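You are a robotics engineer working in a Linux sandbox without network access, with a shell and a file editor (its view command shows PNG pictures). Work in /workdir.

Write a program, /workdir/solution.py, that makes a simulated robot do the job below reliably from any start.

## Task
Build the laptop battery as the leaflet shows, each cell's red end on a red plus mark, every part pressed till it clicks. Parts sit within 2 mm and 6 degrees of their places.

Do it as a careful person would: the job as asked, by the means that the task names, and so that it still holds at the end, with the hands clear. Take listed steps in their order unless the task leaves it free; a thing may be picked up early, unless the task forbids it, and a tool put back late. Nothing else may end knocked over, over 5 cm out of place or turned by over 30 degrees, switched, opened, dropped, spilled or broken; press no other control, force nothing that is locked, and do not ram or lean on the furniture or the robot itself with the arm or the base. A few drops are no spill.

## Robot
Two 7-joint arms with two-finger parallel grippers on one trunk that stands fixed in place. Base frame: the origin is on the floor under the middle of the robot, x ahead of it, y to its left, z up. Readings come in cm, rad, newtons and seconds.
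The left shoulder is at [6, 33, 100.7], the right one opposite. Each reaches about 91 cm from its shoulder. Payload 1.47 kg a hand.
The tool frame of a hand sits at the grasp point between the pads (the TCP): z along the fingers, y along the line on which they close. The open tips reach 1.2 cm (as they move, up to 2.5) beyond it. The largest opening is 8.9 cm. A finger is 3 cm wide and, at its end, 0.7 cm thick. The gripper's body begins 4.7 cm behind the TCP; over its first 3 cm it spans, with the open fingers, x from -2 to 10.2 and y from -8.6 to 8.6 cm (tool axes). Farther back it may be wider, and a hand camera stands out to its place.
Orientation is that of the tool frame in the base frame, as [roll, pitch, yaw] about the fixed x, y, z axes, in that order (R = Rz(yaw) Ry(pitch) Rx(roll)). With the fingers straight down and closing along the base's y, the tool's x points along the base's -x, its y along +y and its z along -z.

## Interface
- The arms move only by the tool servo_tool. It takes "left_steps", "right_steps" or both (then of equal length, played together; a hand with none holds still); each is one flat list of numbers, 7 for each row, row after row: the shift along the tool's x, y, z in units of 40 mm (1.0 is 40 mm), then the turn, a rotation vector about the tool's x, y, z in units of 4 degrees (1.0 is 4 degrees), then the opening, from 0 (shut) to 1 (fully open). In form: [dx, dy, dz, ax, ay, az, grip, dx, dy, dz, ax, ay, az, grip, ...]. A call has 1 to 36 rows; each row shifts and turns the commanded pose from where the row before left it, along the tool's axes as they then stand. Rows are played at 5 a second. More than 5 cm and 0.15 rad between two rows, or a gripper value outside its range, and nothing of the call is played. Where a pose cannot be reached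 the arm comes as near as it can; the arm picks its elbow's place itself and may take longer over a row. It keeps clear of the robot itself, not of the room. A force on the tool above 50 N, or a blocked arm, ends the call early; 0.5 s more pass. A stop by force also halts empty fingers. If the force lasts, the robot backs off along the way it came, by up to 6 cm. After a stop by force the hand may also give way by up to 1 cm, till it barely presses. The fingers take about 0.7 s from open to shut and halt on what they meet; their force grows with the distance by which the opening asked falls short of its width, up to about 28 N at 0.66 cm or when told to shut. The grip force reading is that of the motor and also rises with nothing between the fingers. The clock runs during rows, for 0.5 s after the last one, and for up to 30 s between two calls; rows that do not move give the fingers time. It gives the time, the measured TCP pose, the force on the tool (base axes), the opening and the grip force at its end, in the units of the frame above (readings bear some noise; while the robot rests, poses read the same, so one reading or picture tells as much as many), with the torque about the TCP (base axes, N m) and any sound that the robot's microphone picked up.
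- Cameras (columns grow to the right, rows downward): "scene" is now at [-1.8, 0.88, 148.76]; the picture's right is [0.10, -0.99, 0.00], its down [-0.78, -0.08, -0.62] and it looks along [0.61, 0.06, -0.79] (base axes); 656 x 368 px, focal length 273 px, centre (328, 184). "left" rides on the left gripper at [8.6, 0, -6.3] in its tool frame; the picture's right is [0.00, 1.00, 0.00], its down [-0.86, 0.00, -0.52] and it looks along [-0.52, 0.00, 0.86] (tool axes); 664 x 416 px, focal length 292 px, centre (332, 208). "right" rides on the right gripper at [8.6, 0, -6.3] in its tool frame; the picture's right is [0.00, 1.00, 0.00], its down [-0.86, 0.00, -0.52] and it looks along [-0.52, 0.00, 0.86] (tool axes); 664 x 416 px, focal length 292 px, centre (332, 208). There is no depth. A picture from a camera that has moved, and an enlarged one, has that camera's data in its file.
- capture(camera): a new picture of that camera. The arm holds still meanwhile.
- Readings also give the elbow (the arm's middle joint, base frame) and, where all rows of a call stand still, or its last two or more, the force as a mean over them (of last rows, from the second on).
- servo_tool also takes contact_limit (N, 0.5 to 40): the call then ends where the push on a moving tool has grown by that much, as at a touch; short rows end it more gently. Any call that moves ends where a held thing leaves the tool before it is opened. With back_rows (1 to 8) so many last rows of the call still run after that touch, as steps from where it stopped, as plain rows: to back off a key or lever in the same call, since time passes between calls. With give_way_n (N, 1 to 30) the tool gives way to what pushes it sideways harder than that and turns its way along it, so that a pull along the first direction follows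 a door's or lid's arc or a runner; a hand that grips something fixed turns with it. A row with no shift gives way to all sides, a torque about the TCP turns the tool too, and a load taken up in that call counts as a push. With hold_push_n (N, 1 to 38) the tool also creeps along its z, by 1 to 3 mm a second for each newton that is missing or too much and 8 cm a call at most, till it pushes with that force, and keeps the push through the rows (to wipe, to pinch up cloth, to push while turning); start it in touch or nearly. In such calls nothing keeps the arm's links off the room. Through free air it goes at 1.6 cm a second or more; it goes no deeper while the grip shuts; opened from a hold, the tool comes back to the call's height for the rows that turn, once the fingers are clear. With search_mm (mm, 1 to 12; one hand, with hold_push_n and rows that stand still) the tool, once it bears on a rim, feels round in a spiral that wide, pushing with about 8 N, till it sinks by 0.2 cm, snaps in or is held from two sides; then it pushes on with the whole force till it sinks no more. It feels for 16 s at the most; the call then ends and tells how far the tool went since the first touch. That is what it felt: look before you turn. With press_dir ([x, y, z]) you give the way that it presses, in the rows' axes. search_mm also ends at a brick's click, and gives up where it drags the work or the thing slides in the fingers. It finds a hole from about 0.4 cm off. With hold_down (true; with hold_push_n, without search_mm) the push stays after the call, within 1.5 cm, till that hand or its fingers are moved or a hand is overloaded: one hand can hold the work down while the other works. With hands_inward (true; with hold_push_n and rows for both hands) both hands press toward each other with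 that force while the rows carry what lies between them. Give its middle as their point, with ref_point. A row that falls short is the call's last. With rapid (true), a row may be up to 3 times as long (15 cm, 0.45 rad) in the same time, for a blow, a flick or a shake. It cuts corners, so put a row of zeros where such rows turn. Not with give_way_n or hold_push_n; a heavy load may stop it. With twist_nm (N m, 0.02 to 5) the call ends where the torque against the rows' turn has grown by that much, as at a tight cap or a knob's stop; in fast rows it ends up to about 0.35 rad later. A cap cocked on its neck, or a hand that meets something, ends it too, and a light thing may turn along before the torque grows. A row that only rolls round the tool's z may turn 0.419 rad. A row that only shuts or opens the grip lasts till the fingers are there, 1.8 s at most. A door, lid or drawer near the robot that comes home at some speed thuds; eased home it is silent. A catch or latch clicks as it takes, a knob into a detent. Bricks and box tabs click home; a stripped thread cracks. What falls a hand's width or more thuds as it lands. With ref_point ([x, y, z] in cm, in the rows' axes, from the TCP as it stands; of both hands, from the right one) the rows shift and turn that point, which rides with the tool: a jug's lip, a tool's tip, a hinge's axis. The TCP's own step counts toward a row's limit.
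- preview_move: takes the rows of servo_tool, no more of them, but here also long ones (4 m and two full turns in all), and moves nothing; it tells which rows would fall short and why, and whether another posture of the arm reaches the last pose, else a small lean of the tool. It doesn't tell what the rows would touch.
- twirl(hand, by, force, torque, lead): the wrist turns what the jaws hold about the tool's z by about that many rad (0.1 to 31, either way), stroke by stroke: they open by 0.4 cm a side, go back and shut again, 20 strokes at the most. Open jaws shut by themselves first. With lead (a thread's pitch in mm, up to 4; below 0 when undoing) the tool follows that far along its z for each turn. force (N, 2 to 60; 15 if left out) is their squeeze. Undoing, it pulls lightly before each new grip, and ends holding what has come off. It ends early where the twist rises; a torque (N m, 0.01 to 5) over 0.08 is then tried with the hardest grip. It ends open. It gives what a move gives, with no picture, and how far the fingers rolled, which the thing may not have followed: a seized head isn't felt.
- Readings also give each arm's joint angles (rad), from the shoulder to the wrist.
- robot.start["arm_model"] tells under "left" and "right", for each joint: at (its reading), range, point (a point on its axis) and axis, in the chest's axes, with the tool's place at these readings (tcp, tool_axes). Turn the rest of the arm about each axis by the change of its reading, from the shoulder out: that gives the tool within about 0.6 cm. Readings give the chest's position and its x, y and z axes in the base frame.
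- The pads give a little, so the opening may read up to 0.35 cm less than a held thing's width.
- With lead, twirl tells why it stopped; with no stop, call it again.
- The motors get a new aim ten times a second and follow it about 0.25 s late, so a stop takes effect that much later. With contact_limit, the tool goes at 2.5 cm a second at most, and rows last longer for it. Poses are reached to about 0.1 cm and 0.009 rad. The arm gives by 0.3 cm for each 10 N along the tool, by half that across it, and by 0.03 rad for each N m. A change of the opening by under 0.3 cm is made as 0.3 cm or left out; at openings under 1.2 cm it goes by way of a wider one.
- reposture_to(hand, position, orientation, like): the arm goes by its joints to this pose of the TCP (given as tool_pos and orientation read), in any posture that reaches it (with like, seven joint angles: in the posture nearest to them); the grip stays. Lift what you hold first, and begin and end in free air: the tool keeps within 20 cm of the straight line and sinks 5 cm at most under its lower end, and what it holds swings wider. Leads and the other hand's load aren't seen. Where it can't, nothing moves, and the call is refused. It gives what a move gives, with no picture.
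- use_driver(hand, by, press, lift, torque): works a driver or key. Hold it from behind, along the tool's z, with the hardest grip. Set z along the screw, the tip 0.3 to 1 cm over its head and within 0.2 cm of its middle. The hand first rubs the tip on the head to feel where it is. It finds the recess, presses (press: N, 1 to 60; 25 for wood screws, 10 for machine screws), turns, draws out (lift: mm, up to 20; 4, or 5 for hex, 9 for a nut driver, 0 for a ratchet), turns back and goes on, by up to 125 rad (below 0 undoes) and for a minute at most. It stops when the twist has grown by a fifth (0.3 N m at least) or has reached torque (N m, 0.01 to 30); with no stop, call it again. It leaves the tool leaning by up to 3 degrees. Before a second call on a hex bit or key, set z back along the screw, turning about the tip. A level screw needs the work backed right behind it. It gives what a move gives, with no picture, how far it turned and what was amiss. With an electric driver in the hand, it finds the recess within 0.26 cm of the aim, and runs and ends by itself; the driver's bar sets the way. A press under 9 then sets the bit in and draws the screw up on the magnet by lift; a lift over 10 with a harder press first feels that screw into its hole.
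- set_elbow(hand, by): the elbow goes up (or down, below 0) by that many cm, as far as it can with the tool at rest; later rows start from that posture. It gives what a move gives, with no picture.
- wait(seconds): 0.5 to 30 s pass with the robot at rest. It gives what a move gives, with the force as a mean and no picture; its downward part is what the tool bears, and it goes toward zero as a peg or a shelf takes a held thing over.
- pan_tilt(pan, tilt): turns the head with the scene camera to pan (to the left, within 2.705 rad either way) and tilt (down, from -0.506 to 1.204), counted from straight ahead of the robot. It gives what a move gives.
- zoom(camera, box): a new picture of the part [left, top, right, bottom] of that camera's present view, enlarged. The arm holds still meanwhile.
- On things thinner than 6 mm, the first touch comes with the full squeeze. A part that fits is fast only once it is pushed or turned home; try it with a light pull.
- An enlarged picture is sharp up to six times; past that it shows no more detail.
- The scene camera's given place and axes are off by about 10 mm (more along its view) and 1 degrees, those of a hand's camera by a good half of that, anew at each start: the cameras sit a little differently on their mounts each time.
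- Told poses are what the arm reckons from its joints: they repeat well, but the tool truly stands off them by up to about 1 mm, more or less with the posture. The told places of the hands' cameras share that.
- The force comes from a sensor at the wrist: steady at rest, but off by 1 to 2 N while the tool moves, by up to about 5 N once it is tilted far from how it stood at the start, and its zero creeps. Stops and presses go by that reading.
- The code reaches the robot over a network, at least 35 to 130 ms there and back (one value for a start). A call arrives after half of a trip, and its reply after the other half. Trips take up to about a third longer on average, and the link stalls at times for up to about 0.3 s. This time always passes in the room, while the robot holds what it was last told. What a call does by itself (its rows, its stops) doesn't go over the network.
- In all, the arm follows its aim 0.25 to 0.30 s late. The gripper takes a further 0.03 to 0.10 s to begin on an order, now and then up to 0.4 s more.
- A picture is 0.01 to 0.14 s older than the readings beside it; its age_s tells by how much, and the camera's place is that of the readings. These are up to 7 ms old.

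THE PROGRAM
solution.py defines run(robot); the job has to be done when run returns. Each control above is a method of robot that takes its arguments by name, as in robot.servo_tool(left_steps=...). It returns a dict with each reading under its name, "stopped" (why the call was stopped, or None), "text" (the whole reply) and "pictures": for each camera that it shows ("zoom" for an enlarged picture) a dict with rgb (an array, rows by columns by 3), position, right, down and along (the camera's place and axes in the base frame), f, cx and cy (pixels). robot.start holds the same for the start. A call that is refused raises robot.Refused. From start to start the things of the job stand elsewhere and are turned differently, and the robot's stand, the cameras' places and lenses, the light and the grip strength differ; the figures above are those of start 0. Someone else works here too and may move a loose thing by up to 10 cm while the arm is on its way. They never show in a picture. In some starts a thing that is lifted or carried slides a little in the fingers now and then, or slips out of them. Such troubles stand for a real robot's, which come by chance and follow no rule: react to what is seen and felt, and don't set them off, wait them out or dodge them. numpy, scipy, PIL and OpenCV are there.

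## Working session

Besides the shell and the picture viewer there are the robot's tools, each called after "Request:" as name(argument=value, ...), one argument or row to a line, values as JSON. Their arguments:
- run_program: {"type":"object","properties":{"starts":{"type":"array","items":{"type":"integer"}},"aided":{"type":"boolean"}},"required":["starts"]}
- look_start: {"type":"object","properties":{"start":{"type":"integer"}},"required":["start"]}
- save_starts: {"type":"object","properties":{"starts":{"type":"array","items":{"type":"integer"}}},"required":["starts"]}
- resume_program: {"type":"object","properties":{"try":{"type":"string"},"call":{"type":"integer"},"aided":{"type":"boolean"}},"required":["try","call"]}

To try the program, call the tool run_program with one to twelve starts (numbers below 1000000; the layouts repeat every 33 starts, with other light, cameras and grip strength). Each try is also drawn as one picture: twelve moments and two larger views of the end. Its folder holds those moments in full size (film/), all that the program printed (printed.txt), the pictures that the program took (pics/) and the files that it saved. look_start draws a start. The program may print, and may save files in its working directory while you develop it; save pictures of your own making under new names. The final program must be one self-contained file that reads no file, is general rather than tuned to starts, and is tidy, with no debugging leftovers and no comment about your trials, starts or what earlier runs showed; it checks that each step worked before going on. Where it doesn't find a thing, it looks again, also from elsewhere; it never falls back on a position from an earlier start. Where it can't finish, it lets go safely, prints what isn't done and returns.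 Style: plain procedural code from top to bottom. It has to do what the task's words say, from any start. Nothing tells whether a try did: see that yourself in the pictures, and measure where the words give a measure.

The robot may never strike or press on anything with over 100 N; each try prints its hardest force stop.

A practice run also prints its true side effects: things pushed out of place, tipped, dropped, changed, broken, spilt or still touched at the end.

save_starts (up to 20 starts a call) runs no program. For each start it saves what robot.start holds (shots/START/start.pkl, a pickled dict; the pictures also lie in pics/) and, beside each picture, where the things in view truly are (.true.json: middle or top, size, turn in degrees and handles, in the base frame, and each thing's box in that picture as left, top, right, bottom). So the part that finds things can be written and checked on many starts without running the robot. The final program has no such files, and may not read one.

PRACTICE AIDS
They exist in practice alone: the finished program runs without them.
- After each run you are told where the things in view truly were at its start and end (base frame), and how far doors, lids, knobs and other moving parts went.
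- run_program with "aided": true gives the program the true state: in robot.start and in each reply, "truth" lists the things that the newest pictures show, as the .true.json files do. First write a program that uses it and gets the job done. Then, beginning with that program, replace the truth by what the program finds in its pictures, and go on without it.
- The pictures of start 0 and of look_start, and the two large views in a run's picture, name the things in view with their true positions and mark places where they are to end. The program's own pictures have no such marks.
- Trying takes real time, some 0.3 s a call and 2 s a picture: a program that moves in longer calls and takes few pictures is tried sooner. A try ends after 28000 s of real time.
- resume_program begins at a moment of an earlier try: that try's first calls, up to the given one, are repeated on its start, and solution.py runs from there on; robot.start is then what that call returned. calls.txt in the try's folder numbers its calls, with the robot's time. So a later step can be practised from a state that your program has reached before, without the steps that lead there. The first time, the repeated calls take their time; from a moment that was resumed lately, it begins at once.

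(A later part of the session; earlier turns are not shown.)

```bash
cd /workdir && cat src/c_cam.py src/d_travel.py src/e_cal.py
```

```text
# ---------------------------------------------------------------- pictures

def tip_reach(opening):
    """How far the finger tips stand beyond the tool's origin at this opening."""
    return float(np.interp(opening, (0, 1.6, 2.2, 3.1, 4.5, 6.7, 8.9), (2.48, 2.53, 2.53, 2.5, 2.38, 1.96, 1.24)))


def told_camera(picture):
    axes = np.stack([picture["right"], picture["down"], picture["along"]], axis=1)
    return pose(picture["position"], Rotation.from_matrix(axes).as_matrix())


def project(view, points):
    local = apply(inverse(view["camera"]), points)
    return local[..., :2] / np.maximum(local[..., 2:], 0.5) * view["f"] + view["centre"]


def sample(image, pixels, outside=0):
    pixels = (pixels - 0.5).astype(np.float32)
    return cv2.remap(image, pixels[..., 0], pixels[..., 1], cv2.INTER_LINEAR, borderValue=outside)


def finger_mask(view, opening):
    """1 where the fingers and their links leave the picture free."""
    free = np.ones(view["rgb"].shape[:2], np.uint8)
    tip, gap = tip_reach(opening), opening / 2
    for side in (-1, 1):
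        plate = grid((-1.68, 1.68), (gap - 0.08, gap + 0.75), (tip + 0.06, tip - 4.2))
        back = grid((-1.0, 1.0), (gap, gap + 1.4), (tip - 0.8, tip - 4.2))
        links = np.vstack([grid((-1.7, 1.7), (gap - 0.08, gap + 1.7), (tip - 3.9,)),
                           grid((-1.7, 1.7), (0.3, gap + 5.5), (tip - 7.0,))])
        for shape in (plate, back, links):
            pixels = project(view, apply(view["tool"], shape * (1, side, 1)))
            cv2.fillConvexPoly(free, cv2.convexHull(np.round(pixels - 0.5).astype(np.int32)), 0)
    return free


def photograph(robot, hand, points=None):
    """A picture from the hand, enlarged round the given points, with its camera's true pose."""
    servo(robot, hand, aim[hand])
    whole = robot.start["pictures"][hand]
    if points is None:
        picture = take_readings(robot.capture(camera=hand))["pictures"][hand]
    else:
        size = np.array(whole["rgb"].shape[1::-1], float)
        pixels = project({"camera": aim[hand] @ mount[hand] @ lens[hand], "f": whole["f"],
                          "centre": (whole["cx"], whole["cy"])}, points)
        half = size / 2 * np.clip((np.ptp(pixels, axis=0) / size).max(), 0.2, 0.98)
        middle = np.clip((pixels.min(axis=0) + pixels.max(axis=0)) / 2, half, size - half)
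        window = np.r_[middle - half, middle + half].tolist()
        picture = take_readings(robot.zoom(camera=hand, box=window))["pictures"]["zoom"]
    told = told_camera(picture)
    view = {"rgb": picture["rgb"].astype(np.float32) / white[hand], "f": picture["f"],
            "centre": (picture["cx"], picture["cy"]), "told": told, "hand": hand,
            "camera": told @ lens[hand], "tool": told @ inverse(mount[hand])}
    view["free"] = finger_mask(view, now[hand + "_opening"])
    return view


def top_view(view, frame, area, cell):
    """The picture laid out on the frame's xy plane: colours, validity and each pixel's xy."""
    xs, ys = (np.arange(low + cell / 2, high, cell) for low, high in (area[:2], area[2:]))
    xy = np.stack(np.meshgrid(xs, ys), axis=-1)
    pixels = project(view, apply(frame, np.dstack([xy, np.zeros(xy.shape[:2])])))
    shrink = cell * view["f"] / abs(view["camera"][2, 3] - frame[2, 3])
    image = sample(cv2.GaussianBlur(view["rgb"], (0, 0), max(0.4, 0.4 * shrink)), pixels)
    return image, sample(view["free"].astype(np.float32), pixels) > 0.99, xy


def blobs(mask, cell, least, most):
    """The connected patches of the mask with an area between least and most (cm2)."""
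    count, labels, stats, _ = cv2.connectedComponentsWithStats(mask.astype(np.uint8))
    return [labels == k for k in range(1, count) if least < stats[k, cv2.CC_STAT_AREA] * cell ** 2 < most]


def morph(mask, operation, size, cell):
    pixels = 2 * int(size / cell / 2) + 1
    kernel = cv2.getStructuringElement(cv2.MORPH_ELLIPSE, (pixels, pixels))
    return cv2.morphologyEx(mask.astype(np.uint8), operation, kernel) > 0


def is_red(image):
    red, green, blue = np.moveaxis(image, -1, 0)
    return (red > 1.6 * green + 0.03) & (red > 1.6 * blue + 0.03)


# ---------------------------------------------------------------- travelling over the bench

def finger_points(opening, width=None):
    """Points on the fingers (tool frame), with the stretch that they cross in closing to the width."""
    tip, gap = tip_reach(opening), opening / 2
    inner = gap if width is None else width / 2 + 0.1
    ends = grid(np.linspace(-1.6, 1.6, 9), np.linspace(inner, gap + 0.65, 6))
    finger = np.vstack([np.c_[ends, [tip_reach(2 * min(y, gap)) for y in ends[:, 1]]],
                        grid((-1.6, 1.6), (gap, gap + 0.65), tip - np.array([0.5, 1.0, 2.0, 3.0])),
                        grid(np.linspace(-1.0, 1.0, 5), (gap + 1.0, gap + 1.3), (tip - 0.9,))])
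    return np.vstack([finger, finger * (1, -1, 1)])


def body_points(opening):
    """Points a little outside the finger links, the gripper's body, the camera and the wrist."""
    tip, gap = tip_reach(opening), opening / 2
    return np.vstack([grid((-2.0, 2.0), (-gap - 2.0, gap + 2.0), (tip - 3.7,)),
                      grid((-2.3, 2.3), (-gap - 6.2, gap + 6.2), (tip - 6.5,)),
                      grid((-2.5, 2.0, 6.5, 10.8), (-4.5, -1.5, 1.5, 4.5), (-4.2,)),
                      grid((-4.5, 11.2), (-5.0, 0.0, 5.0), (-9.0, -13.0)),
                      grid((-6.0, 0.0, 6.0), (-6.0, 0.0, 6.0), (-18.0, -24.0))])


def cargo_points(kind, held):
    """Points on the held part, in the tool's frame."""
    steps = [np.linspace(-half, half, int(2 * half) + 2) for half in HALF[kind]]
    return apply(held, grid(steps[0], steps[1], steps[2][[0, -1]]))


def travel(robot, hand, goal, cargo=np.zeros((0, 3))):
    """Goes by the joints to the goal, on a way that keeps the hand and its load off everything."""
    joints = posture(hand, goal)
    if joints is None:
        return False
    if "bench" not in world:
        return reposture(robot, hand, goal, joints)
    heights = widened(height_map(), 0.5)
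    points = np.vstack([finger_points(now[hand + "_opening"]), body_points(now[hand + "_opening"]), cargo])
    start = aim[hand]
    needed = min(0.3, headroom(heights, apply(start, points)).min() - 0.2)
    if headroom(heights, apply(goal, points)).min() < 0.3:
        return False
    routes = [[], [pose(goal[:3, 3], start[:3, :3])]]
    for shift in ((0, 0, 3), (-6, 0, 3), (-6, 0, 9), (-14, 0, 6), (-14, 0, 14)):
        routes += [[pose(shift) @ start], [pose(shift) @ goal], [pose(shift) @ start, pose(shift) @ goal]]
    for route in routes:
        stops = [np.array(now[hand + "_joint angles"]), *(posture(hand, stop) for stop in route), joints]
        if any(stop is None for stop in stops):
            continue
        tools = (forward(hand, angles)[0] for angles in way_through(stops, 0.05))
        if any(headroom(heights, apply(tool, points)).min() < needed for tool in tools):
            continue
        if len(cargo):
            # A part is carried slowly, so that it stays near if it should fall.
            return glide(robot, hand, stops) and reposture(robot, hand, goal, joints)
        return all(reposture(robot, hand, stop, angles) for stop, angles in zip(route + [goal], stops[1:]))
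    return False


def park(robot, hand):
    """Draws the arm back beside the body, first rising where no way is free."""
    side = 1 if hand == "left" else -1
    goal = pose(arms[hand]["point"][0] + (30, 2 * side, -2)) @ tool_turn(0)
    for _ in range(4):
        if np.linalg.norm(aim[hand] - goal) < 0.01 or travel(robot, hand, goal):
            return
        servo(robot, hand, raised(aim[hand], 7))
    raise RuntimeError(f"the {hand} arm cannot be drawn back")


def take_over(robot, hand):
    """Draws the other arm back, so that this one has the bench to itself."""
    park(robot, HANDS[1 - HANDS.index(hand)])
    world["hand"] = hand


def hands_in_turn():
    """Both hands, the one that is over the bench first."""
    return sorted(HANDS, key=lambda hand: hand != world["hand"])


def span(hand, point):
    """How far the point lies from the shoulder, seen from above."""
    return np.linalg.norm((point - arms[hand]["point"][0])[:2])


def look_down(robot, hand, target, height, yaws):
    """Brings the camera straight over the target, with the first yaw that the arm can take."""
    for pitch in (CAMERA_PITCH, 18.0):
        for yaw in yaws:
            turn = tool_turn(yaw, pitch)
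            if travel(robot, hand, pose(target + (0, 0, height) - apply(turn, mount[hand][:3, 3])) @ turn):
                return True
    return False


def look_from(robot, hand, target, distance, yaws, pitch=0.0):
    """Points the camera at the target from one of these sides, leaning the hand to reach."""
    outward = heading(target - arms[hand]["point"][0])
    for lean in (0, 8, 16, 24, 32):
        for yaw in yaws:
            turn = turned("zyz", [outward, -lean, -outward]) @ tool_turn(yaw, pitch)
            if travel(robot, hand, pose(target - apply(turn @ mount[hand], (0, 0, distance))) @ turn):
                return True
    return False


# ---------------------------------------------------------------- tray and camera calibration

def spot_tray(view, height):
    """The tray's rough pose from its six red squares, or None."""
    cell, frame = 0.1, pose((*view["camera"][:2, 3], height + TRAY_FLOOR))
    image, valid, xy = top_view(view, frame, (-35, 35, -35, 35), cell)
    squares = blobs(morph(is_red(image) & valid, cv2.MORPH_CLOSE, 0.4, cell), cell, 0.3, 2.2)
    spots = np.array([xy[square].mean(axis=0) @ (1, 1j) for square in squares])
    marks = PLUS_MARKS[:, :2] @ (1, 1j)
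    best, found = 0.0, None
    for first, last in itertools.permutations(spots, 2):
        scale = (last - first) / (marks[2] - marks[0])
        if not 0.8 < abs(scale) < 1.25:
            continue
        origin = first - scale * marks[0]
        matches = np.sum(np.abs((origin + scale * marks)[:, None] - spots).min(axis=1) < 0.7)
        if matches < 5:
            continue
        guess = frame @ pose((origin.real, origin.imag, -TRAY_FLOOR)) @ turned("z", np.degrees(np.angle(scale)))
        ends = apply(guess, grid((13.2 * abs(scale), -8.5 * abs(scale)), (-0.4, 0.4), (TRAY_FLOOR,)))
        shade = sample(view["rgb"], project(view, ends)[None]).mean(axis=(0, 2))
        score = matches + shade[:2].mean() - shade[2:].mean()
        if score > best:
            best, found = score, guess
    return found


def plus_pixels(view, guess):
    """The middles of the white crosses that show clearly: (mark's number, pixel)."""
    cell = 0.025
    arm = np.abs(np.arange(-0.5 + cell / 2, 0.5, cell))
    bar = (arm[:, None] < 0.36) & (arm[None, :] < 0.085)
    cross = cv2.GaussianBlur((bar | bar.T).astype(np.float32), (0, 0), 1.5)
    found = []
    for number, mark in enumerate(PLUS_MARKS):
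        frame = guess @ pose(mark)
        image, valid, _ = top_view(view, frame, (-1.1, 1.1, -1.1, 1.1), cell)
        match = cv2.matchTemplate(np.ascontiguousarray(image[..., 1]), cross, cv2.TM_CCOEFF_NORMED)
        if valid.all() and match.max() > 0.85:
            weight = np.maximum(match - match.max() + 0.05, 0)
            row, column = [(weight * index).sum() / weight.sum() for index in np.indices(match.shape)]
            offset = (np.array([column, row]) - (len(match) - 1) / 2) * cell
            found.append((number, project(view, apply(frame, (*offset, 0)))))
    return found


def solve_camera(hand, sightings, height=None):
    """Fits the camera's mounting error and the tray's pose to the crosses seen."""
    guess = tray[hand]

    def tray_of(values):
        return guess @ nudge(np.r_[values[6:9], 0, 0, values[9]])

    def misses(values):
        marks = apply(tray_of(values), PLUS_MARKS)
        rows = [0.01 * values[:3], values[3:6]]
        for view, number, pixel in sightings:
            camera = view["told"] @ nudge(values[:6])
            miss = project({**view, "camera": camera}, marks[number]) - pixel
            rows.append(miss * 25 / view["f"])
        if height is not None:
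            rows.append([5 * (tray_of(values)[2, 3] - height)])
        return np.concatenate(rows)

    solution = least_squares(misses, np.zeros(10), loss="soft_l1", f_scale=0.05)
    lens[hand], tray[hand] = nudge(solution.x[:6]), tray_of(solution.x)
    return np.median(np.abs(solution.fun))


def find_tray(robot, hand):
    """Looks over the bench ahead until the tray shows."""
    for x, y in ((55, 0), (55, 15), (55, -15), (68, 0), (45, 0)):
        if look_down(robot, hand, np.array([x, y, ROUGH_BENCH_HEIGHT]), 34, (0, 30, -30)):
            view = photograph(robot, hand)
            view["rgb"] /= np.percentile(view["rgb"][view["free"] > 0], 80, axis=0)
            found = spot_tray(view, ROUGH_BENCH_HEIGHT)
            if found is not None:
                return found
    raise RuntimeError("the tray was not found")


def calibrate(robot, hand):
    """Learns the camera's true mounting, the colour cast and the tray's pose for this hand."""
    along = heading(tray[hand][:3, 0])
    middle = apply(tray[hand], PLUS_MARKS.mean(axis=0))
    sightings, mounts = [], []
    for yaw, pitch, shift in ((90, CAMERA_PITCH, 0), (90, CAMERA_PITCH, 11), (90, CAMERA_PITCH, -11),
                              (180, 5, 0), (-90, 5, 7), (-90, 5, -7), (0, 20, 0)):
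        if not look_from(robot, hand, middle + shift * tray[hand][:3, 0], 26, [along + yaw], pitch):
            continue
        view = photograph(robot, hand, apply(tray[hand], corners((15, 6, 0.1))))
        mounts.append(inverse(read_tool(hand)) @ view["told"])
        if not sightings:
            image, valid, _ = top_view(view, tray[hand], (-16, 16, -7, 7), 0.1)
            pale = valid & (image.mean(axis=2) > np.percentile(image.mean(axis=2)[valid], 70))
            colour = np.median(image[pale], axis=0)
            white[hand] = white[hand] * colour
            view["rgb"] /= colour
        guess = spot_tray(view, tray[hand][2, 3])
        if guess is not None and guess[:3, 0] @ tray[hand][:3, 0] > 0.9:
            sightings += [(view, number, pixel) for number, pixel in plus_pixels(view, guess)]
    if len(sightings) < 14 or solve_camera(hand, sightings) > 0.06:
        raise RuntimeError(f"the {hand} camera could not be calibrated on the tray")
    mean = np.mean(mounts, axis=0)
    mount[hand] = pose(mean[:3, 3], Rotation.from_matrix(mean[:3, :3]).as_matrix())

    # A touch on the tray's floor ties the heights seen to the finger tips.
    set_jaws(robot, hand, 0.0)
    for x in (0.0, 6.9, -6.9):
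        for flip in (0, 180):
            floor = raised(tray[hand], TRAY_FLOOR + tip_reach(0)) @ pose((x, 0, 0)) @ tool_turn(flip)
            if travel(robot, hand, raised(floor, 4)):
                servo(robot, hand, raised(floor, 1.2))
                touched = feel(robot, hand, raised(floor, -1.0))
                height = read_tool(hand)[2, 3] - tip_reach(0) - TRAY_FLOOR
                servo(robot, hand, raised(floor, 5))
                if touched and abs(height - tray[hand][2, 3]) < 0.6:
                    solve_camera(hand, sightings, height)
                    set_jaws(robot, hand, FULL_OPENING)
                    return
    raise RuntimeError(f"the {hand} hand did not feel the tray's floor")


def prepare(robot):
    """Finds the tray and calibrates both hands on it."""
    for store in (now, clicks, arms, world):
        store.clear()
    take_readings(robot.start)
    load_arms(robot.start)
    for hand in HANDS:
        aim[hand], jaws[hand] = read_tool(hand), FULL_OPENING
        mount[hand] = inverse(aim[hand]) @ told_camera(robot.start["pictures"][hand])
        lens[hand], white[hand] = np.eye(4), np.full(3, 160, np.float32)
    for hand in HANDS:
        park(robot, hand)
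    tray["left"] = find_tray(robot, "left")
    calibrate(robot, "left")
    park(robot, "left")
    tray["right"] = tray["left"]
    calibrate(robot, "right")
    strips = round((BENCH[1] - BENCH[0]) / MAP_CELL)
    world.update(bench=tray["right"], hand="right", leaflet=np.full(strips, BENCH[3]),
                 loose=[], seated=[], missed=[], laid=[])
```

```bash
cd /workdir && cat src/f_see.py src/g_map.py
```

```text
# ---------------------------------------------------------------- seeing the parts

def ramp(value, nothing, full):
    """Rises from 0 to 1 as the value goes from nothing to full."""
    return np.clip((value - nothing) / (full - nothing), 0, 1)


def likeness(colour, image):
    """How much each pixel looks like the named surface."""
    red, green, blue = np.log(np.moveaxis(image, -1, 0) + 0.02)
    blueness = blue - (red + green) / 2
    if colour == "teal":
        return ramp(green - red, 0.25, 0.5) * ramp(blue - green, 0.1, 0.03) * ramp(blue - green, -0.16, -0.1)
    if colour == "green":
        return ramp(green - red, 0.1, 0.25) * ramp(blue - green, -0.05, -0.11)
    if colour == "red":
        return ramp(green - red, -0.35, -0.7)
    if colour == "yellow":
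        return ramp(blueness, -0.15, -0.45) * ramp(green - red, -0.55, -0.4)
    if colour == "grey":
        return ramp(blueness, -0.015, 0.04) * ramp(blueness, 0.14, 0.08) * ramp(green, -1.3, -0.7)
    if colour == "dark":
        return ramp(green, 0.0, -1.3) * ramp(blueness, 0.3, 0.14)
    return ramp(green, -1.3, 0.0)


def box(half, middle=(0, 0, 0), rounding=0.0, chamfer=0.0):
    """Points that span a box whose upright edges are rounded and whose others are chamfered."""
    turns = np.radians(np.arange(0, 360, 22.5))
    ring = np.c_[np.cos(turns), np.sin(turns), 0 * turns]
    rims = [corners(np.array(half) - (rounding, rounding, drop))[:, None] + ring * (rounding - chamfer + drop)
            for drop in (0.0, chamfer)]
    return np.unique(np.reshape(rims, (-1, 3)), axis=0) + middle


def barrel(start, end, radius):
    return np.array([(x, radius * np.cos(a), radius * np.sin(a))
                     for x in (start, end) for a in np.radians(np.arange(0, 360, 10))])


# The convex surfaces whose outlines are fitted to the pictures.
SURFACES = {
    "board": [("green", box((6.44, 0.795, 0.065), (0, 0, PLATE_LEVEL))),
              ("pale", box((0.47, 0.61, 0.19), (5.7, 0, 0)))],
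    "block": [("yellow", box((1.39, 0.79, 0.8), rounding=0.12, chamfer=0.04))],
    "cell": [("teal", barrel(-3.23, 2.24, 0.875)), ("red", barrel(2.24, 3.235, 0.893))],
    "lid": [("dark", box((11.27, 3.39, 0.43), (0, 0, -0.04))), ("pale", box((5.03, 0.66, 0), (0, -2.2, 0.6)))],
    "foot": [("grey", box((1.18, 0.775, 0.535), rounding=0.17)),
             *[("grey", box((1.16, 0.755, 0), (0, 0, z), 0.17)) for z in (0.535, -0.535)]]}

# What tells a part from above: colour, least share of it, x from, x to, y from, y to.
PATTERNS = {
    "lid": [("dark", 0.5, -10.5, 9.5, -1.0, 3.0), ("pale", 0.45, -4.7, 4.7, -2.7, -1.7),
            ("dark", 0.5, -10.5, -5.8, -2.8, -1.5), ("dark", 0.5, 5.8, 10.5, -2.8, -1.5),
            ("yellow", 0.03, 9.4, 11.5, 0.6, 3.4)],
    "board": [("green", 0.25, -6.2, -2.3, -0.6, 0.6), ("green", 0.2, 2.3, 5.0, -0.6, 0.6),
              ("pale", 0.4, 5.3, 6.1, -0.4, 0.4)],
    "cell": [("teal", 0.55, -3.1, 2.0, -0.7, 0.7), ("red", 0.45, 2.3, 3.2, -0.7, 0.7)],
    "block": [("yellow", 0.45, -1.4, 1.4, -0.8, 0.8)],
    "foot": [("grey", 0.5, -1.15, 1.15, -0.75, 0.75)]}


def outline(view, points):
    """Evenly spread points on the shape's outline in the view, and their outward normals."""
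    pixels = project(view, points)
    ring = cv2.convexHull(pixels.astype(np.float32), returnPoints=False)[:, 0]
    ring = np.r_[ring, ring[0]]
    sides = np.diff(pixels[ring], axis=0)
    length = np.r_[0, np.cumsum(np.linalg.norm(sides, axis=1) + 1e-6)]
    count = int(np.clip(np.linalg.norm(np.ptp(points, axis=0)) * 12, 48, 120))
    spots = (np.arange(count) + 0.5) / count * length[-1]
    side = np.searchsorted(length, spots) - 1
    normals = sides[side, ::-1] * (1, -1) / np.diff(length)[side, None]
    return np.stack([np.interp(spots, length, axis) for axis in points[ring].T], axis=1), normals


def find_edges(view, colour, points, reach):
    """Looks across the shape's outline for the surface's edge.  Gives the outline's visible
    points, the plane through the camera in which each one's edge lies, and its clearness."""
    points, normals = outline(view, points)
    local = apply(inverse(view["camera"]), points)
    scale = view["f"] / np.maximum(local[:, 2:], 0.5)
    step = max(0.02, 0.5 / np.median(scale))
    count = int(np.ceil(reach / step))
    offsets = np.arange(-count - 6, count + 7) * step * scale
    pixels = project(view, points)[:, None] + offsets[..., None] * normals[:, None]
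    tangent = (normals[:, ::-1] * (1, -1) * scale * step)[:, None]
    profile = np.mean([sample(view["rgb"], pixels + k * tangent) for k in range(-3, 4)], axis=0)
    free = sample(view["free"], pixels) > 0

    inward = np.r_[np.ones(5), 0, 0, 0, -np.ones(5)] / 5
    contrast = correlate1d(likeness(colour, profile), inward, axis=1)
    slope = gaussian_filter1d(np.log(profile + 0.1), 1.2, axis=1, order=1)
    sharpness = np.linalg.norm(slope, axis=2) + 2 * np.ptp(slope, axis=2)
    if colour == "grey" and reach < 0.3:
        # Shaded grey has no tint, but its edges are crisper than those of shadows.
        step_up = slope.mean(axis=2)
        contrast = np.maximum(contrast, 9 * np.abs(step_up - gaussian_filter1d(step_up, 4, axis=1)))
    score = (sharpness * np.maximum(contrast, 0) * minimum_filter1d(free, 13, axis=1))[:, 6:-6]
    best, rows = score.argmax(axis=1) + 6, np.arange(len(points))
    near = best[:, None] + np.arange(-2, 3)
    peak = sharpness[rows[:, None], near] ** 3 + 1e-12
    found = project(view, points) + normals * ((offsets[rows[:, None], near] * peak).sum(1) / peak.sum(1))[:, None]
    planes = np.c_[normals, -np.sum(normals * (found - view["centre"]), axis=1) / view["f"]]
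    planes = planes / np.linalg.norm(planes, axis=1, keepdims=True) @ view["camera"][:3, :3].T
    planes = np.c_[planes, -planes @ view["camera"][:3, 3]]
    clear = ramp(contrast[rows, best], 0.05, 0.25) * ramp(sharpness[rows, best], 0.01, 0.03) * (score.max(axis=1) > 0)
    visible = free[:, count:count + 13].all(axis=1)
    return points[visible], planes[visible], clear[visible]


def faces(view, frame, points):
    """Whether the surface is turned to the camera; a flat one shows from its outer side only."""
    eye = apply(inverse(frame), view["camera"][:3, 3])
    return np.ptp(points[:, 2]) > 0 or eye[2] * np.sign(points[0, 2]) > 0.3 * np.linalg.norm(eye)


def fit_part(kind, guess, views, slack, reach=0.6, swell=0.001, axes=None):
    """Fits the part's outline to the views.  The slack says how far the pose may leave the
    guess along and about its own or the given axes (cm, degrees), the swell how far blur may
    shift all edges outward.  Gives the pose and the share of the outline that lies on an edge."""
    turn = np.eye(3) if axes is None else axes[:3, :3].T @ guess[:3, :3]
    springs = np.diag(0.1 / np.r_[slack[:3], np.radians(slack[3:]), swell]) @ block_diag(turn, turn, 1)
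    stiffness = springs.T @ springs
    change, share = np.zeros(7), 0.0
    for width in np.r_[reach, np.geomspace(reach, 0.12, 5)]:
        frame = guess @ nudge(change[:6])
        found = [find_edges(view, colour, apply(frame, points), width)
                 for view in views for colour, points in SURFACES[kind] if faces(view, frame, points)]
        points, planes, clear = (np.concatenate(column) for column in zip(*found))
        if clear.sum() < 8:
            share = 0.0
            continue
        misses = np.sum(points * planes[:, :3], axis=1) + planes[:, 3] + change[6]
        turning = np.cross(points - frame[:3, 3], planes[:, :3])
        slopes = np.c_[planes[:, :3] @ guess[:3, :3], turning @ guess[:3, :3], np.ones(len(points))]
        step = np.zeros(7)
        for spread in width * np.array([0.6, 0.4, 0.25, 0.25]):
            weights = clear / (1 + ((misses + slopes @ step) / spread) ** 2) ** 2
            step = -np.linalg.solve(slopes.T * weights @ slopes + stiffness,
                                    slopes.T * weights @ misses + stiffness @ change)
        change += step
        share = np.mean(clear * np.exp(-((misses + slopes @ step) / 0.08) ** 2))
    return guess @ nudge(change[:6]), share
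# ---------------------------------------------------------------- what lies on the bench

def bench_view(view, level, cell):
    return top_view(view, raised(world["bench"], level), BENCH, cell)


def note_leaflet(view):
    """Notes, for each strip of the bench, where the leaflet's foot stands behind the work board."""
    image, valid, xy = bench_view(view, TABLE_LEVEL, MAP_CELL)
    paper = (image[..., 2] < 1.02 * image[..., :2].mean(axis=2)) & (image[..., 1] > 0.45)
    paper = morph(paper & valid & (xy[..., 1] > WORK_BOARD[3] + 0.6), cv2.MORPH_OPEN, 0.5, MAP_CELL)
    for sheet in blobs(paper, MAP_CELL, 12, np.inf):
        foot = minimum_filter1d(np.where(sheet, xy[..., 1], np.inf).min(axis=0), 15)
        world["leaflet"] = np.minimum(world["leaflet"], foot)


def height_map(without=None, loose=True):
    """The height of whatever stands on the bench, in the tray's frame."""
    ys = np.arange(BENCH[2] + MAP_CELL / 2, BENCH[3], MAP_CELL)
    heights = np.clip((ys[:, None] - world["leaflet"]) * LEAFLET_SLOPE, 0, LEAFLET_HEIGHT) + TABLE_LEVEL
    solids = [grid(area[:2], area[2:4], area[4:]) for area in FITTINGS]
    for part in world["seated"] + [part for part in world["loose"] if loose and part is not without]:
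        frame = inverse(world["bench"]) @ part["pose"]
        solids.append(apply(frame, corners(HALF[part["kind"]])))
        if part["kind"] == "lid":
            solids.append(apply(frame, corners(RIDGE_HALF) + RIDGE_MIDDLE))
    tops = np.full(heights.shape, TABLE_LEVEL, np.float32)
    for solid in sorted(solids, key=lambda solid: solid[:, 2].max()):
        cells = ((solid[:, :2] - (BENCH[0], BENCH[2])) / MAP_CELL).astype(np.int32)
        cv2.fillConvexPoly(tops, cv2.convexHull(cells), solid[:, 2].max())
    return np.maximum(heights, tops).astype(np.float32)


def widened(heights, margin):
    size = 2 * round(margin / MAP_CELL) + 1
    return cv2.dilate(heights, cv2.getStructuringElement(cv2.MORPH_ELLIPSE, (size, size)))


def headroom(heights, points):
    """How high each point (base frame) stands over the height map."""
    local = apply(inverse(world["bench"]), points)
    cells = ((local[..., :2] - (BENCH[0], BENCH[2])) / MAP_CELL).astype(int)
    cells = np.clip(cells, 0, np.array(heights.shape[::-1]) - 1)
    return local[..., 2] - heights[cells[..., 1], cells[..., 0]]


def match_pattern(kind, shares, valid, cell):
    """For each pixel, how well the part's pattern lies there, and at what heading."""
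    size = int(np.hypot(*HALF[kind][:2]) / cell) + 5
    offsets = np.stack(np.meshgrid(*[np.arange(-size, size + 1) * cell] * 2), axis=-1) @ (1, 1j)

    def mean_over(image, local, area, margin=0.0):
        inside = (ramp(np.minimum(local.real - area[0], area[1] - local.real) + margin, -cell / 2, cell / 2)
                  * ramp(np.minimum(local.imag - area[2], area[3] - local.imag) + margin, -cell / 2, cell / 2))
        return cv2.filter2D(image, -1, (inside / inside.sum()).astype(np.float32), borderType=cv2.BORDER_CONSTANT)

    headings = np.arange(0, 360 if len(PATTERNS[kind]) > 1 else 180, 10)
    scores = []
    for degrees in headings:
        local = offsets * np.exp(-1j * np.radians(degrees))
        gains = [mean_over(shares[colour], local, area) - least for colour, least, *area in PATTERNS[kind]]
        if kind == "foot":
            gains[0] -= 1.5 * ramp(mean_over(shares["grey"], local, PATTERNS[kind][0][2:], 0.9), 0.55, 1)
        scores.append(np.where(np.min(gains, axis=0) > 0, np.mean(gains, axis=0), 0))
    return np.max(scores, axis=0) * valid, headings[np.argmax(scores, axis=0)]


def hides(view, part, point, margin):
    """Whether the part, grown by the margin, covers the point in this view."""
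    shape = project(view, apply(part["pose"], corners(np.array(HALF[part["kind"]]) + (margin, margin, 0))))
    return cv2.pointPolygonTest(cv2.convexHull(shape.astype(np.float32)), project(view, point).tolist(), False) > 0


def in_sight(view, part):
    """The share of the part that lies in the picture and free of the fingers."""
    half = np.array(HALF[part["kind"]]) + 0.3
    points = grid(np.linspace(-1, 1, 9), np.linspace(-1, 1, 3), (0,)) * half
    return sample(view["free"], project(view, apply(part["pose"], points))[None]).mean()


def seated_cover(view, colour):
    """1 where the seated parts' surfaces of this colour lie in the view."""
    cover = np.zeros(view["free"].shape, np.float32)
    for part in world["seated"]:
        for shade, points in SURFACES[part["kind"]]:
            if shade == colour:
                pixels = project(view, apply(part["pose"], points * 1.1))
                cv2.fillConvexPoly(cover, cv2.convexHull(pixels.astype(np.int32)), 1)
    return cover


def colour_shares(view, image, valid, spots, on_board, cell):
    """For each colour in the parts' patterns, how much of it each pixel of a bench view has."""
    shares = {colour: likeness(colour, image) * valid for pattern in PATTERNS.values() for colour, *_ in pattern}
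    # Colours that the seated parts account for are only half as telling of a loose cell.
    for colour in ("teal", "red"):
        shares[colour] *= 1 - 0.5 * sample(seated_cover(view, colour), project(view, spots))

    # The feet differ from the work board by a faint tint only, so the board's own tint is taken out.
    bare = valid & on_board & (np.ptp(image, axis=2) < 0.04 * image[..., 1])
    weight = bare[..., None] + np.full(3, 1e-3, np.float32)
    tint = cv2.GaussianBlur(np.where(bare[..., None], image, 1) * weight, (0, 0), 4 / cell)
    evened = image * cv2.GaussianBlur(weight, (0, 0), 4 / cell) / tint
    shares["grey"] = ramp(likeness("grey", evened), 0.42, 0.72) * ramp(evened[..., 1], 0.45, 0.55) * valid
    return shares


def accounted_for(view, kind, spot, found):
    """Whether what looks like a part of this kind at the spot belongs to something else."""
    others = [part for part in found if kind in (part["kind"], "foot")]
    others += [part for part in world["seated"] if part["kind"] == kind == "foot"]
    if kind != STEPS[len(world["seated"])][0]:
        # Only a part of the kind in work can have come to lie on the tray.
        others.append({"kind": "tray", "pose": raised(world["bench"], HALF["tray"][2])})
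    if kind == "foot" and hides(view, {"kind": "riser", "pose": world["bench"] @ pose(RISER_MIDDLE)}, spot, 0.35):
        return True
    return any(hides(view, other, spot, 0.3 if other["kind"] == kind else 0.7) for other in others)


def find_parts(view):
    """The loose parts that show in a view from above."""
    cell, level = 0.25, 1.0
    image, valid, xy = bench_view(view, level, cell)
    valid &= xy[..., 1] < np.interp(xy[..., 0], np.linspace(*BENCH[:2], len(world["leaflet"])), world["leaflet"]) + 1
    left, top, width, height = cv2.boundingRect(valid.astype(np.uint8))
    image, valid, xy = (array[top:top + height, left:left + width] for array in (image, valid, xy))
    spots = apply(world["bench"], np.dstack([xy, np.full(valid.shape, level)]))
    ground = spots[..., 2] - headroom(widened(height_map(loose=False), 0.4), spots)
    shares = colour_shares(view, image, valid, spots, np.abs(ground - world["bench"][2, 3]) < 0.2, cell)

    eye, found = view["camera"][:3, 3], []
    unseated = {kind for kind, _ in STEPS[len(world["seated"]):]}
    for kind in [kind for kind in PATTERNS if kind in unseated]:
        scores, headings = match_pattern(kind, shares, valid, cell)
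        highest = scores == cv2.dilate(scores, np.ones((5, 5), np.uint8))
        peaks = np.argwhere(highest & (scores > (0.15 if kind == "cell" else 0)))
        for peak in sorted(map(tuple, peaks), key=lambda peak: -scores[peak]):
            spot = spots[peak]
            if accounted_for(view, kind, spot, found):
                continue
            middle = eye + (spot - eye) * (ground[peak] + HALF[kind][2] - eye[2]) / (spot[2] - eye[2])
            guess = pose(middle, world["bench"][:3, :3]) @ turned("z", headings[peak])
            if kind != "lid":
                fitted, share = fit_part(kind, guess, [view], (1, 1, 0.05, 0.5, 0.5, 20))
                found.append({"kind": kind, "pose": fitted if share > 0.4 else guess})
                continue
            # Other dark patches can pass for the lid, so its outline has to fit well.
            fitted, share = best_fit(kind, lying_poses(kind, guess), [view], (1, 1, 0.05, 1, 0.5, 20))
            if share > 0.44:
                found.append({"kind": kind, "pose": fitted})
                break
    return [part for part in found if in_sight(view, part) > 0.85]


def forget(part):
    world["loose"] = [other for other in world["loose"] if other is not part]


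def note_parts(view):
    """Brings the list of loose parts up to date for the stretch of bench that the view shows."""
    note_leaflet(view)
    found = find_parts(view)
    kept = [old for old in world["loose"] if in_sight(view, old) < 1 and not any(
        new["kind"] == old["kind"] and hides(view, new, old["pose"][:3, 3], 0.4) for new in found)]
    world["loose"] = kept + found
```

```bash
cd /workdir && cat src/h_look.py src/i_plan.py
```

```text
# ---------------------------------------------------------------- measuring a loose part

# The sides from which a part is seen, counted from its heading: for each view, two good ones
# and two to make do with.
SIDE_VIEWS = {"board": [(90, 90, 0, 180), (-90, -90, 180, 0)],
              "block": [(90, -90, 0, 180), (0, 180, 45, -135)],
              "cell": [(90, -90, 0, 180)],
              "lid": [(90, -90, 0, 180)],
              "foot": [(90, -90, 0, 180), (0, 180, 45, -135)]}


def lying_poses(kind, rough):
    """The ways in which a part seen from above at this rough pose may lie."""
    level = pose(rough[:3, 3]) @ turned("z", heading(rough[:3, 0]))
    if kind in ("block", "foot"):
        turns = [turned("zyz", [toward, 28, yaw - toward]) for toward in range(0, 360, 60) for yaw in (-20, 20)]
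        sides = (pose(), turned("x", 90), turned("y", 90))
        turns += [turned("z", yaw) @ side for yaw in (-25, 0, 25) for side in sides]
    else:
        turns = [turned("y", pitch) for pitch in (0, -10, 10) + (-22, 22, -34, 34) * (kind == "cell")]
        turns += [turned("x", roll) for roll in {"board": (45, -45, 90, -90), "lid": (15, -15), "cell": ()}[kind]]
    return [raised(level, rise) @ turn for rise in (0, -0.7, 0.7, 1.4) for turn in turns]


def unrolled(frame):
    """The frame rolled about its x until its y lies level and its z points upward."""
    return frame @ turned("x", np.degrees(np.arctan2(-frame[2, 1], frame[2, 2])))


def settle(kind, frame):
    """Of the poses in which a cell or a foot looks the same, the most upright one.
    A foot that the robot has laid down itself is known to lie as it was laid."""
    if kind == "cell":
        return unrolled(frame)
    laid = [other[:3, 2] for other in world["laid"] if np.linalg.norm(other[:2, 3] - frame[:2, 3]) < 2]
    top = np.array([0, 0, 0.4]) + (laid[-1] if laid else 0)
    return frame @ turned("x", 180) if kind == "foot" and frame[:3, 2] @ top < 0 else frame


def best_fit(kind, guesses, views, slack):
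    return max((fit_part(kind, guess, views, slack) for guess in guesses), key=lambda fit: fit[1])


def shows_back(frame, view):
    """Whether the board shows its bare back where the shield should be."""
    middle = apply(frame, grid((-0.6, 0, 0.6), (-0.3, 0, 0.3), (PLATE_LEVEL,)))
    return likeness("green", sample(view["rgb"], project(view, middle)[None])).mean() > 0.5


def locate(kind, rough, views):
    """The part's whole pose from views of several sides, and how well it fits them."""
    slack = (2, 2, 2, 0.1 if kind == "cell" else 30, 30, 30)
    frame, share = best_fit(kind, lying_poses(kind, rough), views, slack)
    toppled = kind == "board" and (abs(frame[2, 1]) > TIPPED or shows_back(frame, views[0]))
    if toppled or kind == "cell" and share < 0.7:
        # Toppled, or among other cells, a long part's ends and faces are easily mixed up.
        flips = [pose((x, 0, PLATE_LEVEL)) @ turned("xz", [roll, yaw]) @ pose((0, 0, -PLATE_LEVEL))
                 for x, roll, yaw in grid((0, -1.2, 1.2), (0, 180), (0, 180))]
        frame = best_fit(kind, [frame @ flip for flip in flips], views, slack)[0]
    frame, share = fit_part(kind, frame, views, slack, 0.25)
    up = max(np.vstack([frame[:3, :3].T, -frame[:3, :3].T]), key=lambda axis: axis[2])
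    if kind in ("block", "foot") and angle(up, (0, 0, 1)) < 5:
        # So slight a tilt of so small a part is an error of the fit: it lies flat.
        frame = pose(frame[:3, 3], Rotation.from_rotvec(np.cross(up, (0, 0, 1))).as_matrix() @ frame[:3, :3])
    return settle(kind, frame), share


def block_poses(frame):
    """The poses in which the block has the same outline."""
    return [frame @ turned("zx", [yaw, roll]) for yaw in (0, 180) for roll in (0, 90, 180, 270)]


def block_sense(frame, views):
    """Which way up and round the block lies, by its dark fins; None while they do not show."""
    across = np.linspace(-0.6, 0.6, 31)
    patches = [(1, (0, 0, 1), grid(np.linspace(0.75, 1.25, 12), across, (0.8,)).reshape(12, 31, 3)),
               (1, (1, 0, 0), grid((1.39,), across, np.linspace(0.3, 0.7, 12)).reshape(31, 12, 3).swapaxes(0, 1)),
               (-1, (1, 0, 0), grid((1.39,), across, np.linspace(-0.72, -0.5, 12)).reshape(31, 12, 3).swapaxes(0, 1))]
    options = block_poses(frame)
    scores = np.zeros(len(options))
    for number, option in enumerate(options):
        for sign, normal, points in patches:
            ripples = []
            for view in views:
                pixels, sight = project(view, apply(option, points)), view["camera"][:3, 3] - option[:3, 3]
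                facing = angle(option[:3, :3] @ normal, sight / np.linalg.norm(sight)) < 68
                if facing and sample(view["free"], pixels).all():
                    profile = sample(view["rgb"], pixels)[..., 0].mean(axis=0)
                    ripples.append(np.abs(profile[2:] - profile[:-2]).mean() / profile.mean())
            if ripples:
                scores[number] += sign * (ramp(max(ripples), 0.05, 0.15) - 0.3)
    second, best = np.argsort(scores)[-2:]
    return options[best] if scores[best] > max(0.6, scores[second] + 0.5) else None


def picture_of(robot, hand, kind, frame, margin):
    """A picture enlarged round the part."""
    return photograph(robot, hand, apply(frame, corners(np.array(HALF[kind]) + (margin, margin, 0))))


def survey(robot, wide=False):
    """Looks the whole bench over; a wide survey also looks from other places."""
    known, views = list(world["loose"]), []
    for hand in hands_in_turn():
        take_over(robot, hand)
        set_jaws(robot, hand, FULL_OPENING)
        side = np.sign(apply(inverse(world["bench"]), arms[hand]["point"][0])[0])
        for x, y in ((32, -5), (30, 14), (6, 14), (6, -6), (10, -18)) if wide else ((19, 6), (19, -14)):
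            if look_down(robot, hand, apply(world["bench"], (side * x, y, 0)), 32, (0, 20, -20, 180)):
                views.append(photograph(robot, hand))
                note_parts(views[-1])
    # What was nearly all in sight and did not show again is gone.
    for old in known:
        if any(in_sight(view, old) > 0.85 for view in views):
            forget(old)


def examine(robot, hand, part):
    """Finds the part afresh from above, then measures it from two or three sides.
    Gives its new entry in the list of loose parts, or None if it is not there."""
    kind, middle = part["kind"], part["pose"][:3, 3]
    distance = 26 if kind == "lid" else 20
    outward = heading(middle - arms[hand]["point"][0])
    along = heading(part["pose"][:3, 0])
    yaws = [outward + turn for turn in (0, 45, -45, 90, -90, 135, -135)]
    if kind in ("lid", "board"):
        yaws = sorted((along + 90, along - 90), key=lambda yaw: -np.cos(np.radians(yaw - outward))) + yaws
    take_over(robot, hand)
    set_jaws(robot, hand, FULL_OPENING)
    if not look_down(robot, hand, middle, distance, yaws):
        return None
    note_parts(photograph(robot, hand))
    near = [other for other in world["loose"]
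            if other["kind"] == kind and np.linalg.norm((other["pose"][:3, 3] - middle)[:2]) < 6]
    if near:
        part = min(near, key=lambda other: np.linalg.norm(other["pose"][:3, 3] - middle))
    elif kind in ("lid", "board"):
        # Tipped over, these show poorly from straight above: the side views decide.
        world["loose"].append(part)
    else:
        return None
    rough, along = part["pose"], heading(part["pose"][:3, 0])
    views = [picture_of(robot, hand, kind, rough, 2.5)]
    for sides in along + np.array(SIDE_VIEWS[kind]):
        if any(look_from(robot, hand, rough[:3, 3], distance, pair) for pair in (sides[:2], sides[2:])):
            views.append(picture_of(robot, hand, kind, rough, 2.5))
    frame, share = locate(kind, rough, views)
    if share < 0.5:
        return None
    if kind == "block":
        sensed = block_sense(frame, views)
        for side in (180, 0, -90, 90):
            if sensed is None and look_from(robot, hand, frame[:3, 3], distance, [heading(frame[:3, 0]) + side], -12):
                views.append(picture_of(robot, hand, kind, frame, 2.0))
                sensed = block_sense(frame, views)
        # Fins that show from no side face downward.
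        frame = min(block_poses(frame), key=lambda option: option[2, 0] + option[2, 2]) if sensed is None else sensed
    # Whatever else was taken to lie in the same place was a patch of this part.
    part["pose"] = frame
    world["loose"] = [part] + [other for other in world["loose"] if np.any(
        np.abs(apply(inverse(frame), other["pose"][:3, 3])) > np.array(HALF[kind]) + 0.4)]
    return part


# ---------------------------------------------------------------- choosing a grasp

def within_reach(hand, *goals):
    return all(posture(hand, goal) is not None for goal in goals)


def seating_poses(kind, seat, held, leeway=0.0):
    """The tool poses that put the held part into the seat with the fingers clear of the tray."""
    in_part = inverse(held)
    width = 2 * np.abs(in_part[:3, 1]) @ (RIDGE_HALF if kind == "lid" else HALF[kind])
    tips = apply(in_part, grid((-1.6, 1.6), (0,), (tip_reach(width),)))
    lowest, least, most = SEAT_GRIP[kind]
    crosswise = abs(in_part[1, 1]) > 0.97 or kind in ("block", "foot") and abs(in_part[0, 1]) > 0.97
    if (not crosswise or in_part[2, 2] > -0.87 or tips[:, 2].min() < lowest - 0.05 - leeway
            or not least - 0.1 - leeway < tips[:, 0].mean() < most + 0.1 + leeway):
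        return []
    return [seat @ turned("z", yaw) @ in_part for yaw in ((0, 180) if kind == "foot" else (0,))]


def resting_leans(kind, held, width):
    """The tool's (cost, pitch, roll) with which the held part can be set down, best first.
    A part that does not end upright will have to be rolled over again."""
    if kind == "board" and abs(held[1, 2]) > TIPPED:
        # Leaned toward its bare side, a board that is held on edge falls flat.
        return [(0.0, 0, max((35, -35), key=lambda roll: (tool_turn(0, 0, roll) @ held)[2, 2]))]
    swung = tool_turn(0, -55)
    if kind == "board" and held[2, 2] > 0 and (swung @ held)[2, 2] > 0.3:
        # Stood on its end and swung past upright, a board that lay on its face topples onto its back.
        return [(0.0, -55, 0)] if bottom(kind, swung @ held) < apply(swung, body_points(width))[:, 2].min() else []
    options = []
    for pitch in range(-20, 70, 5):
        tool = tool_turn(0, pitch)
        up = (tool @ held)[2, :3]
        if kind == "cell":
            up = np.array([up[0], 0.0, np.hypot(up[1], up[2])])
        # The part settles on the face through which its weight points.
        leaning = np.abs(up) / HALF[kind]
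        other, face = np.argsort(leaning)[1:]
        tilt = np.degrees(np.arccos(min(abs(up[face]), 1.0)))
        settles = leaning[other] < 0.65 * leaning[face] and tilt < (12 if kind in ("cell", "lid") else 35)
        rolls = (1.6, 1, 0 if up[2] > 0 else 2)[face]
        drop = bottom(kind, tool @ held) - apply(tool, grid((-1.6, 1.6), (0,), (tip_reach(width),)))[:, 2].min()
        if settles and drop < 0.15:
            options.append((8 * rolls + 0.08 * tilt + 0.01 * abs(pitch) + 5 * max(drop + 0.1, 0), pitch, 0))
    return sorted(options)


def bottom(kind, frame):
    """The height of the part's lowest point."""
    if kind == "cell":
        return frame[2, 3] - abs(frame[2, 0]) * HALF[kind][0] - np.hypot(*frame[2, 1:3]) * HALF[kind][1]
    return frame[2, 3] - np.abs(frame[2, :3]) @ HALF[kind]


def grip_frames(kind, frame):
    """The pairs of sides that the fingers can take: a frame with y across them and z upward,
    the half sizes in that frame, and whether the fingers meet them along a line only."""
    axes = np.vstack([np.eye(3), -np.eye(3)])
    for middle, half, ways in GRIPS.get(kind, [((0, 0, 0), HALF[kind], "xyz")]):
        if kind == "board" and ways == "y" and abs(frame[2, 1]) > TIPPED:
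            # A leaning board is taken across its outermost edges, a steep one by its upper half.
            level = raised(unrolled(frame), 0.3 if abs(frame[2, 1]) > 0.8 else -0.3)
            for yaw in (0, 180):
                yield level @ turned("z", yaw), np.abs(level[:3, :3].T @ frame[:3, :3]) @ half, True
            continue
        for name, across in zip("xyzxyz", axes):
            up = max((axis for axis in axes if axis @ across == 0), key=lambda axis: frame[2, :3] @ axis)
            if name in ways and abs(frame[2, :3] @ across) < 0.62:
                turn = np.stack([np.cross(across, up), across, up], axis=1)
                yield frame @ pose(middle, turn), np.abs(turn.T) @ half, kind == "cell" and name != "x"


def grasp_options(part):
    """Every grasp that takes enough of the part and clears its surroundings, cheapest first:
    (cost, tool pose, opening, width, the part's pose in the tool's frame once gripped)."""
    kind = part["kind"]
    heights = height_map(without=part)
    tight, roomy = widened(heights, 0.1), widened(heights, 0.4)
    lowest = SEAT_GRIP[kind][0] - (RIDGE_MIDDLE[2] if kind == "lid" else 0)
    shifts = {"lid": (0, 1.8, 3.7), "board": (0, 0.7, 1.05, 1.4, 2.1), "cell": (0, 0.9, 1.8)}.get(kind, (0, 0.5, 1, 1.7))
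    pitches = (0, 7, 14, 21, 28) + (45, 55) * (kind in ("board", "block", "foot"))
    options = []
    for frame, half, round_sides in grip_frames(kind, part["pose"]):
        width = 2 * half[1]
        narrowest = 2 * HALF[kind][2] if round_sides else width
        rolls = (0, 7, 14, 20) if round_sides else (0, 3, 6) if kind == "lid" else (0, 6)
        roll_cost = 0.04 if round_sides else 0.5 if kind == "lid" else 0.2
        face = (grid(np.linspace(-half[0], half[0], 27), (0,), np.linspace(-0.24, 0, 5)) if round_sides else
                grid(np.linspace(-half[0], half[0], 27), (half[1],), np.linspace(-half[2], half[2], 9)))
        face_area = 2 * half[0] * (0.53 if round_sides else 2 * half[2])
        choices = grid(np.unique(np.outer(pitches, (1, -1))), np.unique(np.outer(rolls, (1, -1))),
                       np.unique(np.outer(shifts, (1, -1))), lowest + np.array([-0.75, -0.45, -0.2, 0, 0.15, 0.35]))
        pitch, roll, shift, low = choices.T
        turns = Rotation.from_euler("XY", np.c_[180 + roll, pitch], degrees=True).as_matrix()
        for gap, gap_cost in ((0.6, 0.0), (0.3, 0.4)):
            opening = width + 2 * gap
            fingers = np.einsum("nij,pj->npi", turns, finger_points(opening, narrowest))
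            depth = (low - fingers[..., 2].min(axis=1)) / turns[:, 2, 2]
            origins = np.outer(shift, (1, 0, 0)) + depth[:, None] * turns[:, :, 2]
            areas = []
            for side in (1, -1):
                on_pad = np.einsum("nji,npj->npi", turns, face * (1, side, 1) - origins[:, None])
                beyond = on_pad[..., 2] - tip_reach(width)
                covered = ramp(np.abs(on_pad[..., 0]), 1.65, 1.45) * ramp(beyond, -0.05, -0.15)
                areas.append(covered.mean(axis=1) * face_area)
            area = np.min(areas, axis=0)
            fingers = apply(frame, fingers + origins[:, None])
            body = apply(frame, np.einsum("nij,pj->npi", turns, body_points(opening)) + origins[:, None])
            clear = (headroom(tight, fingers).min(axis=1) > 0.08) & (headroom(roomy, body).min(axis=1) > 0)
            allowed = clear & (area > 0.28)
            if kind == "board" and width > 3:
                allowed &= apply(inverse(part["pose"]), fingers)[..., 2].min(axis=1) > PLATE_LEVEL + 0.13
            cost = (gap_cost + 0.025 * np.abs(pitch) + roll_cost * np.abs(roll) + 0.2 * np.abs(shift)
                    + 3 * np.maximum(1.1 - area, 0) + 8 * (area < 0.5) + 0.3 * np.abs(low - lowest)
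                    + 0.3 * (width > 2.2) + 1.5 * ramp(headroom(roomy, fingers).min(axis=1), 0.14, 0.0))
            for k in np.flatnonzero(allowed):
                square = pose((shift[k], 0, 0)) @ tool_turn(0, pitch[k]) @ pose((0, 0, depth[k]))
                options.append((cost[k], frame @ pose(origins[k], turns[k]), opening, width,
                                inverse(frame @ square) @ part["pose"]))
    return sorted(options, key=lambda option: option[0])


def backed_off(tool, by):
    """The tool moved as nearly upward as it can with the part staying between the fingers."""
    way = np.array([0.0, 0.0, 1.0]) - tool[2, 1] * tool[:3, 1]
    return pose(by * way / np.linalg.norm(way)) @ tool


def plan_grasp(part, seat):
    """The cheapest grasp and hand, preferring those from which the part can go straight
    into its seat: (hand, tool pose, opening, width, held pose), or None."""
    kind, best, least = part["kind"], None, np.inf
    for cost, tool, opening, width, held in grasp_options(part):
        if cost >= least:
            break
        cost += 2 * sum(np.linalg.norm((tool - missed) * (3, 3, 3, 1)) < 0.9 for missed in world["missed"])
        for hand in HANDS:
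            own = cost + 0.2 * (hand != world["hand"])
            if own >= least or np.linalg.norm(apply(tool, (0, 0, -24.7)) - arms[hand]["point"][0]) > 73:
                continue
            goals = seating_poses(kind, tray[hand] @ pose(seat), held)
            direct = any(within_reach(hand, goal, raised(goal, HOVER)) for goal in goals)
            if not direct and own + RELAY_COST < least:
                own += RELAY_COST + min([option[0] for option in resting_leans(kind, held, width)] + [np.inf])
            elif not direct:
                continue
            if own < least and within_reach(hand, tool, backed_off(tool, APPROACH)):
                best, least = (hand, tool, opening, width, held), own
    return best


def resting_places(hand, kind, held, width):
    """Tool poses that lay the held part on a free stretch of the work board, best first."""
    heights = height_map()
    flat = np.abs(heights) < 0.01
    room = -cv2.distanceTransform(flat.astype(np.uint8), cv2.DIST_L2, 5) * MAP_CELL
    heights = widened(heights, 0.4)
    hand_points = np.vstack([finger_points(width + 1.2, width)[::3] + (0, 0, -0.3), body_points(width + 1.2)])
    spots = apply(world["bench"], grid(np.arange(-30, 31, 1.5), np.arange(-16, 13, 1.0), (0,)))
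    remote = np.array([max(span(either, spot) for either in HANDS) for spot in spots])
    spot_cost = 0.15 * np.maximum(remote - 62, 0) + 0.01 * np.linalg.norm(spots - world["bench"][:3, 3], axis=1)
    for laid in world["laid"]:
        spot_cost += 0.4 * (np.linalg.norm(spots - laid[:3, 3], axis=1) < 4)
    options = []
    for cost, pitch, roll in resting_leans(kind, held, width)[:3]:
        for yaw in range(0, 360, 30):
            turn = tool_turn(yaw, pitch, roll)
            lowest = min(bottom(kind, turn @ held), apply(turn, hand_points)[:, 2].min() - 0.05)
            tool = pose(-(turn @ held)[:3, 3] * (1, 1, 0) - (0, 0, lowest)) @ turn
            outline_points = apply(tool, cargo_points(kind, held)) * (1, 1, 0)
            free = headroom(room, spots[:, None] + outline_points).min(axis=1)
            fits = headroom(heights, spots[:, None] + apply(tool, hand_points)).min(axis=1) > 0
            costs = cost + spot_cost + np.maximum(2.6 - free, 0) + 0.1 * abs(np.sin(np.radians(2 * yaw)))
            order = [k for k in np.argsort(costs) if fits[k] and free[k] > 0.5]
            options += [(costs[k], pose(spots[k]) @ tool) for k in order[:40:4]]
    for _, tool in sorted(options, key=lambda option: option[0]):
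        if within_reach(hand, tool, raised(tool, HOVER + 0.5)):
            yield tool
```

Request:
resume_program(
  try="048_start112",
  call=807,
  aided=true,
)

```text
start 112: the program ran to its end; ended at 1549 s after 204 calls; force stops 0; side effects: none; picture: runs/050_start112/film.png
truly, at the start (base frame, cm): control board middle [57.0, 9.0, 75.9], turned -90.0 degrees; yellow contact block middle [47.6, -6.8, 75.5], turned 151.0 degrees; battery cell middle [49.3, 18.6, 75.7], turned 113.0 degrees; battery cell middle [60.5, -21.6, 75.7], turned -77.0 degrees; battery cell middle [68.6, 29.0, 75.7], turned -63.0 degrees; battery cell middle [79.4, -15.2, 75.7], turned 29.0 degrees; battery cell middle [57.6, 31.1, 75.7], turned -84.0 degrees; battery cell middle [75.1, -22.5, 75.7], turned 124.0 degrees; battery lid middle [76.7, 7.0, 75.9], turned -90.0 degrees; grey battery foot middle [71.5, 21.4, 75.3], turned 151.0 degrees; grey battery foot middle [50.4, -12.0, 75.3], turned 79.0 degrees; battery work board middle [64.5, 7.0, 74.7], turned -90.0 degrees; battery shell middle [66.5, 7.0, 75.6], turned -90.0 degrees
truly, at the end (base frame, cm): yellow contact block middle [66.6, -3.5, 75.9], turned -91.0 degrees; battery lid middle [66.5, 7.0, 77.1], turned -90.0 degrees; grey battery foot middle [66.6, -1.6, 77.8], turned 90.0 degrees; grey battery foot middle [66.5, 15.6, 77.8], turned 90.0 degrees
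resume ('048_start112', 8, 807) 1233.2 1233.2
The battery is built.
```

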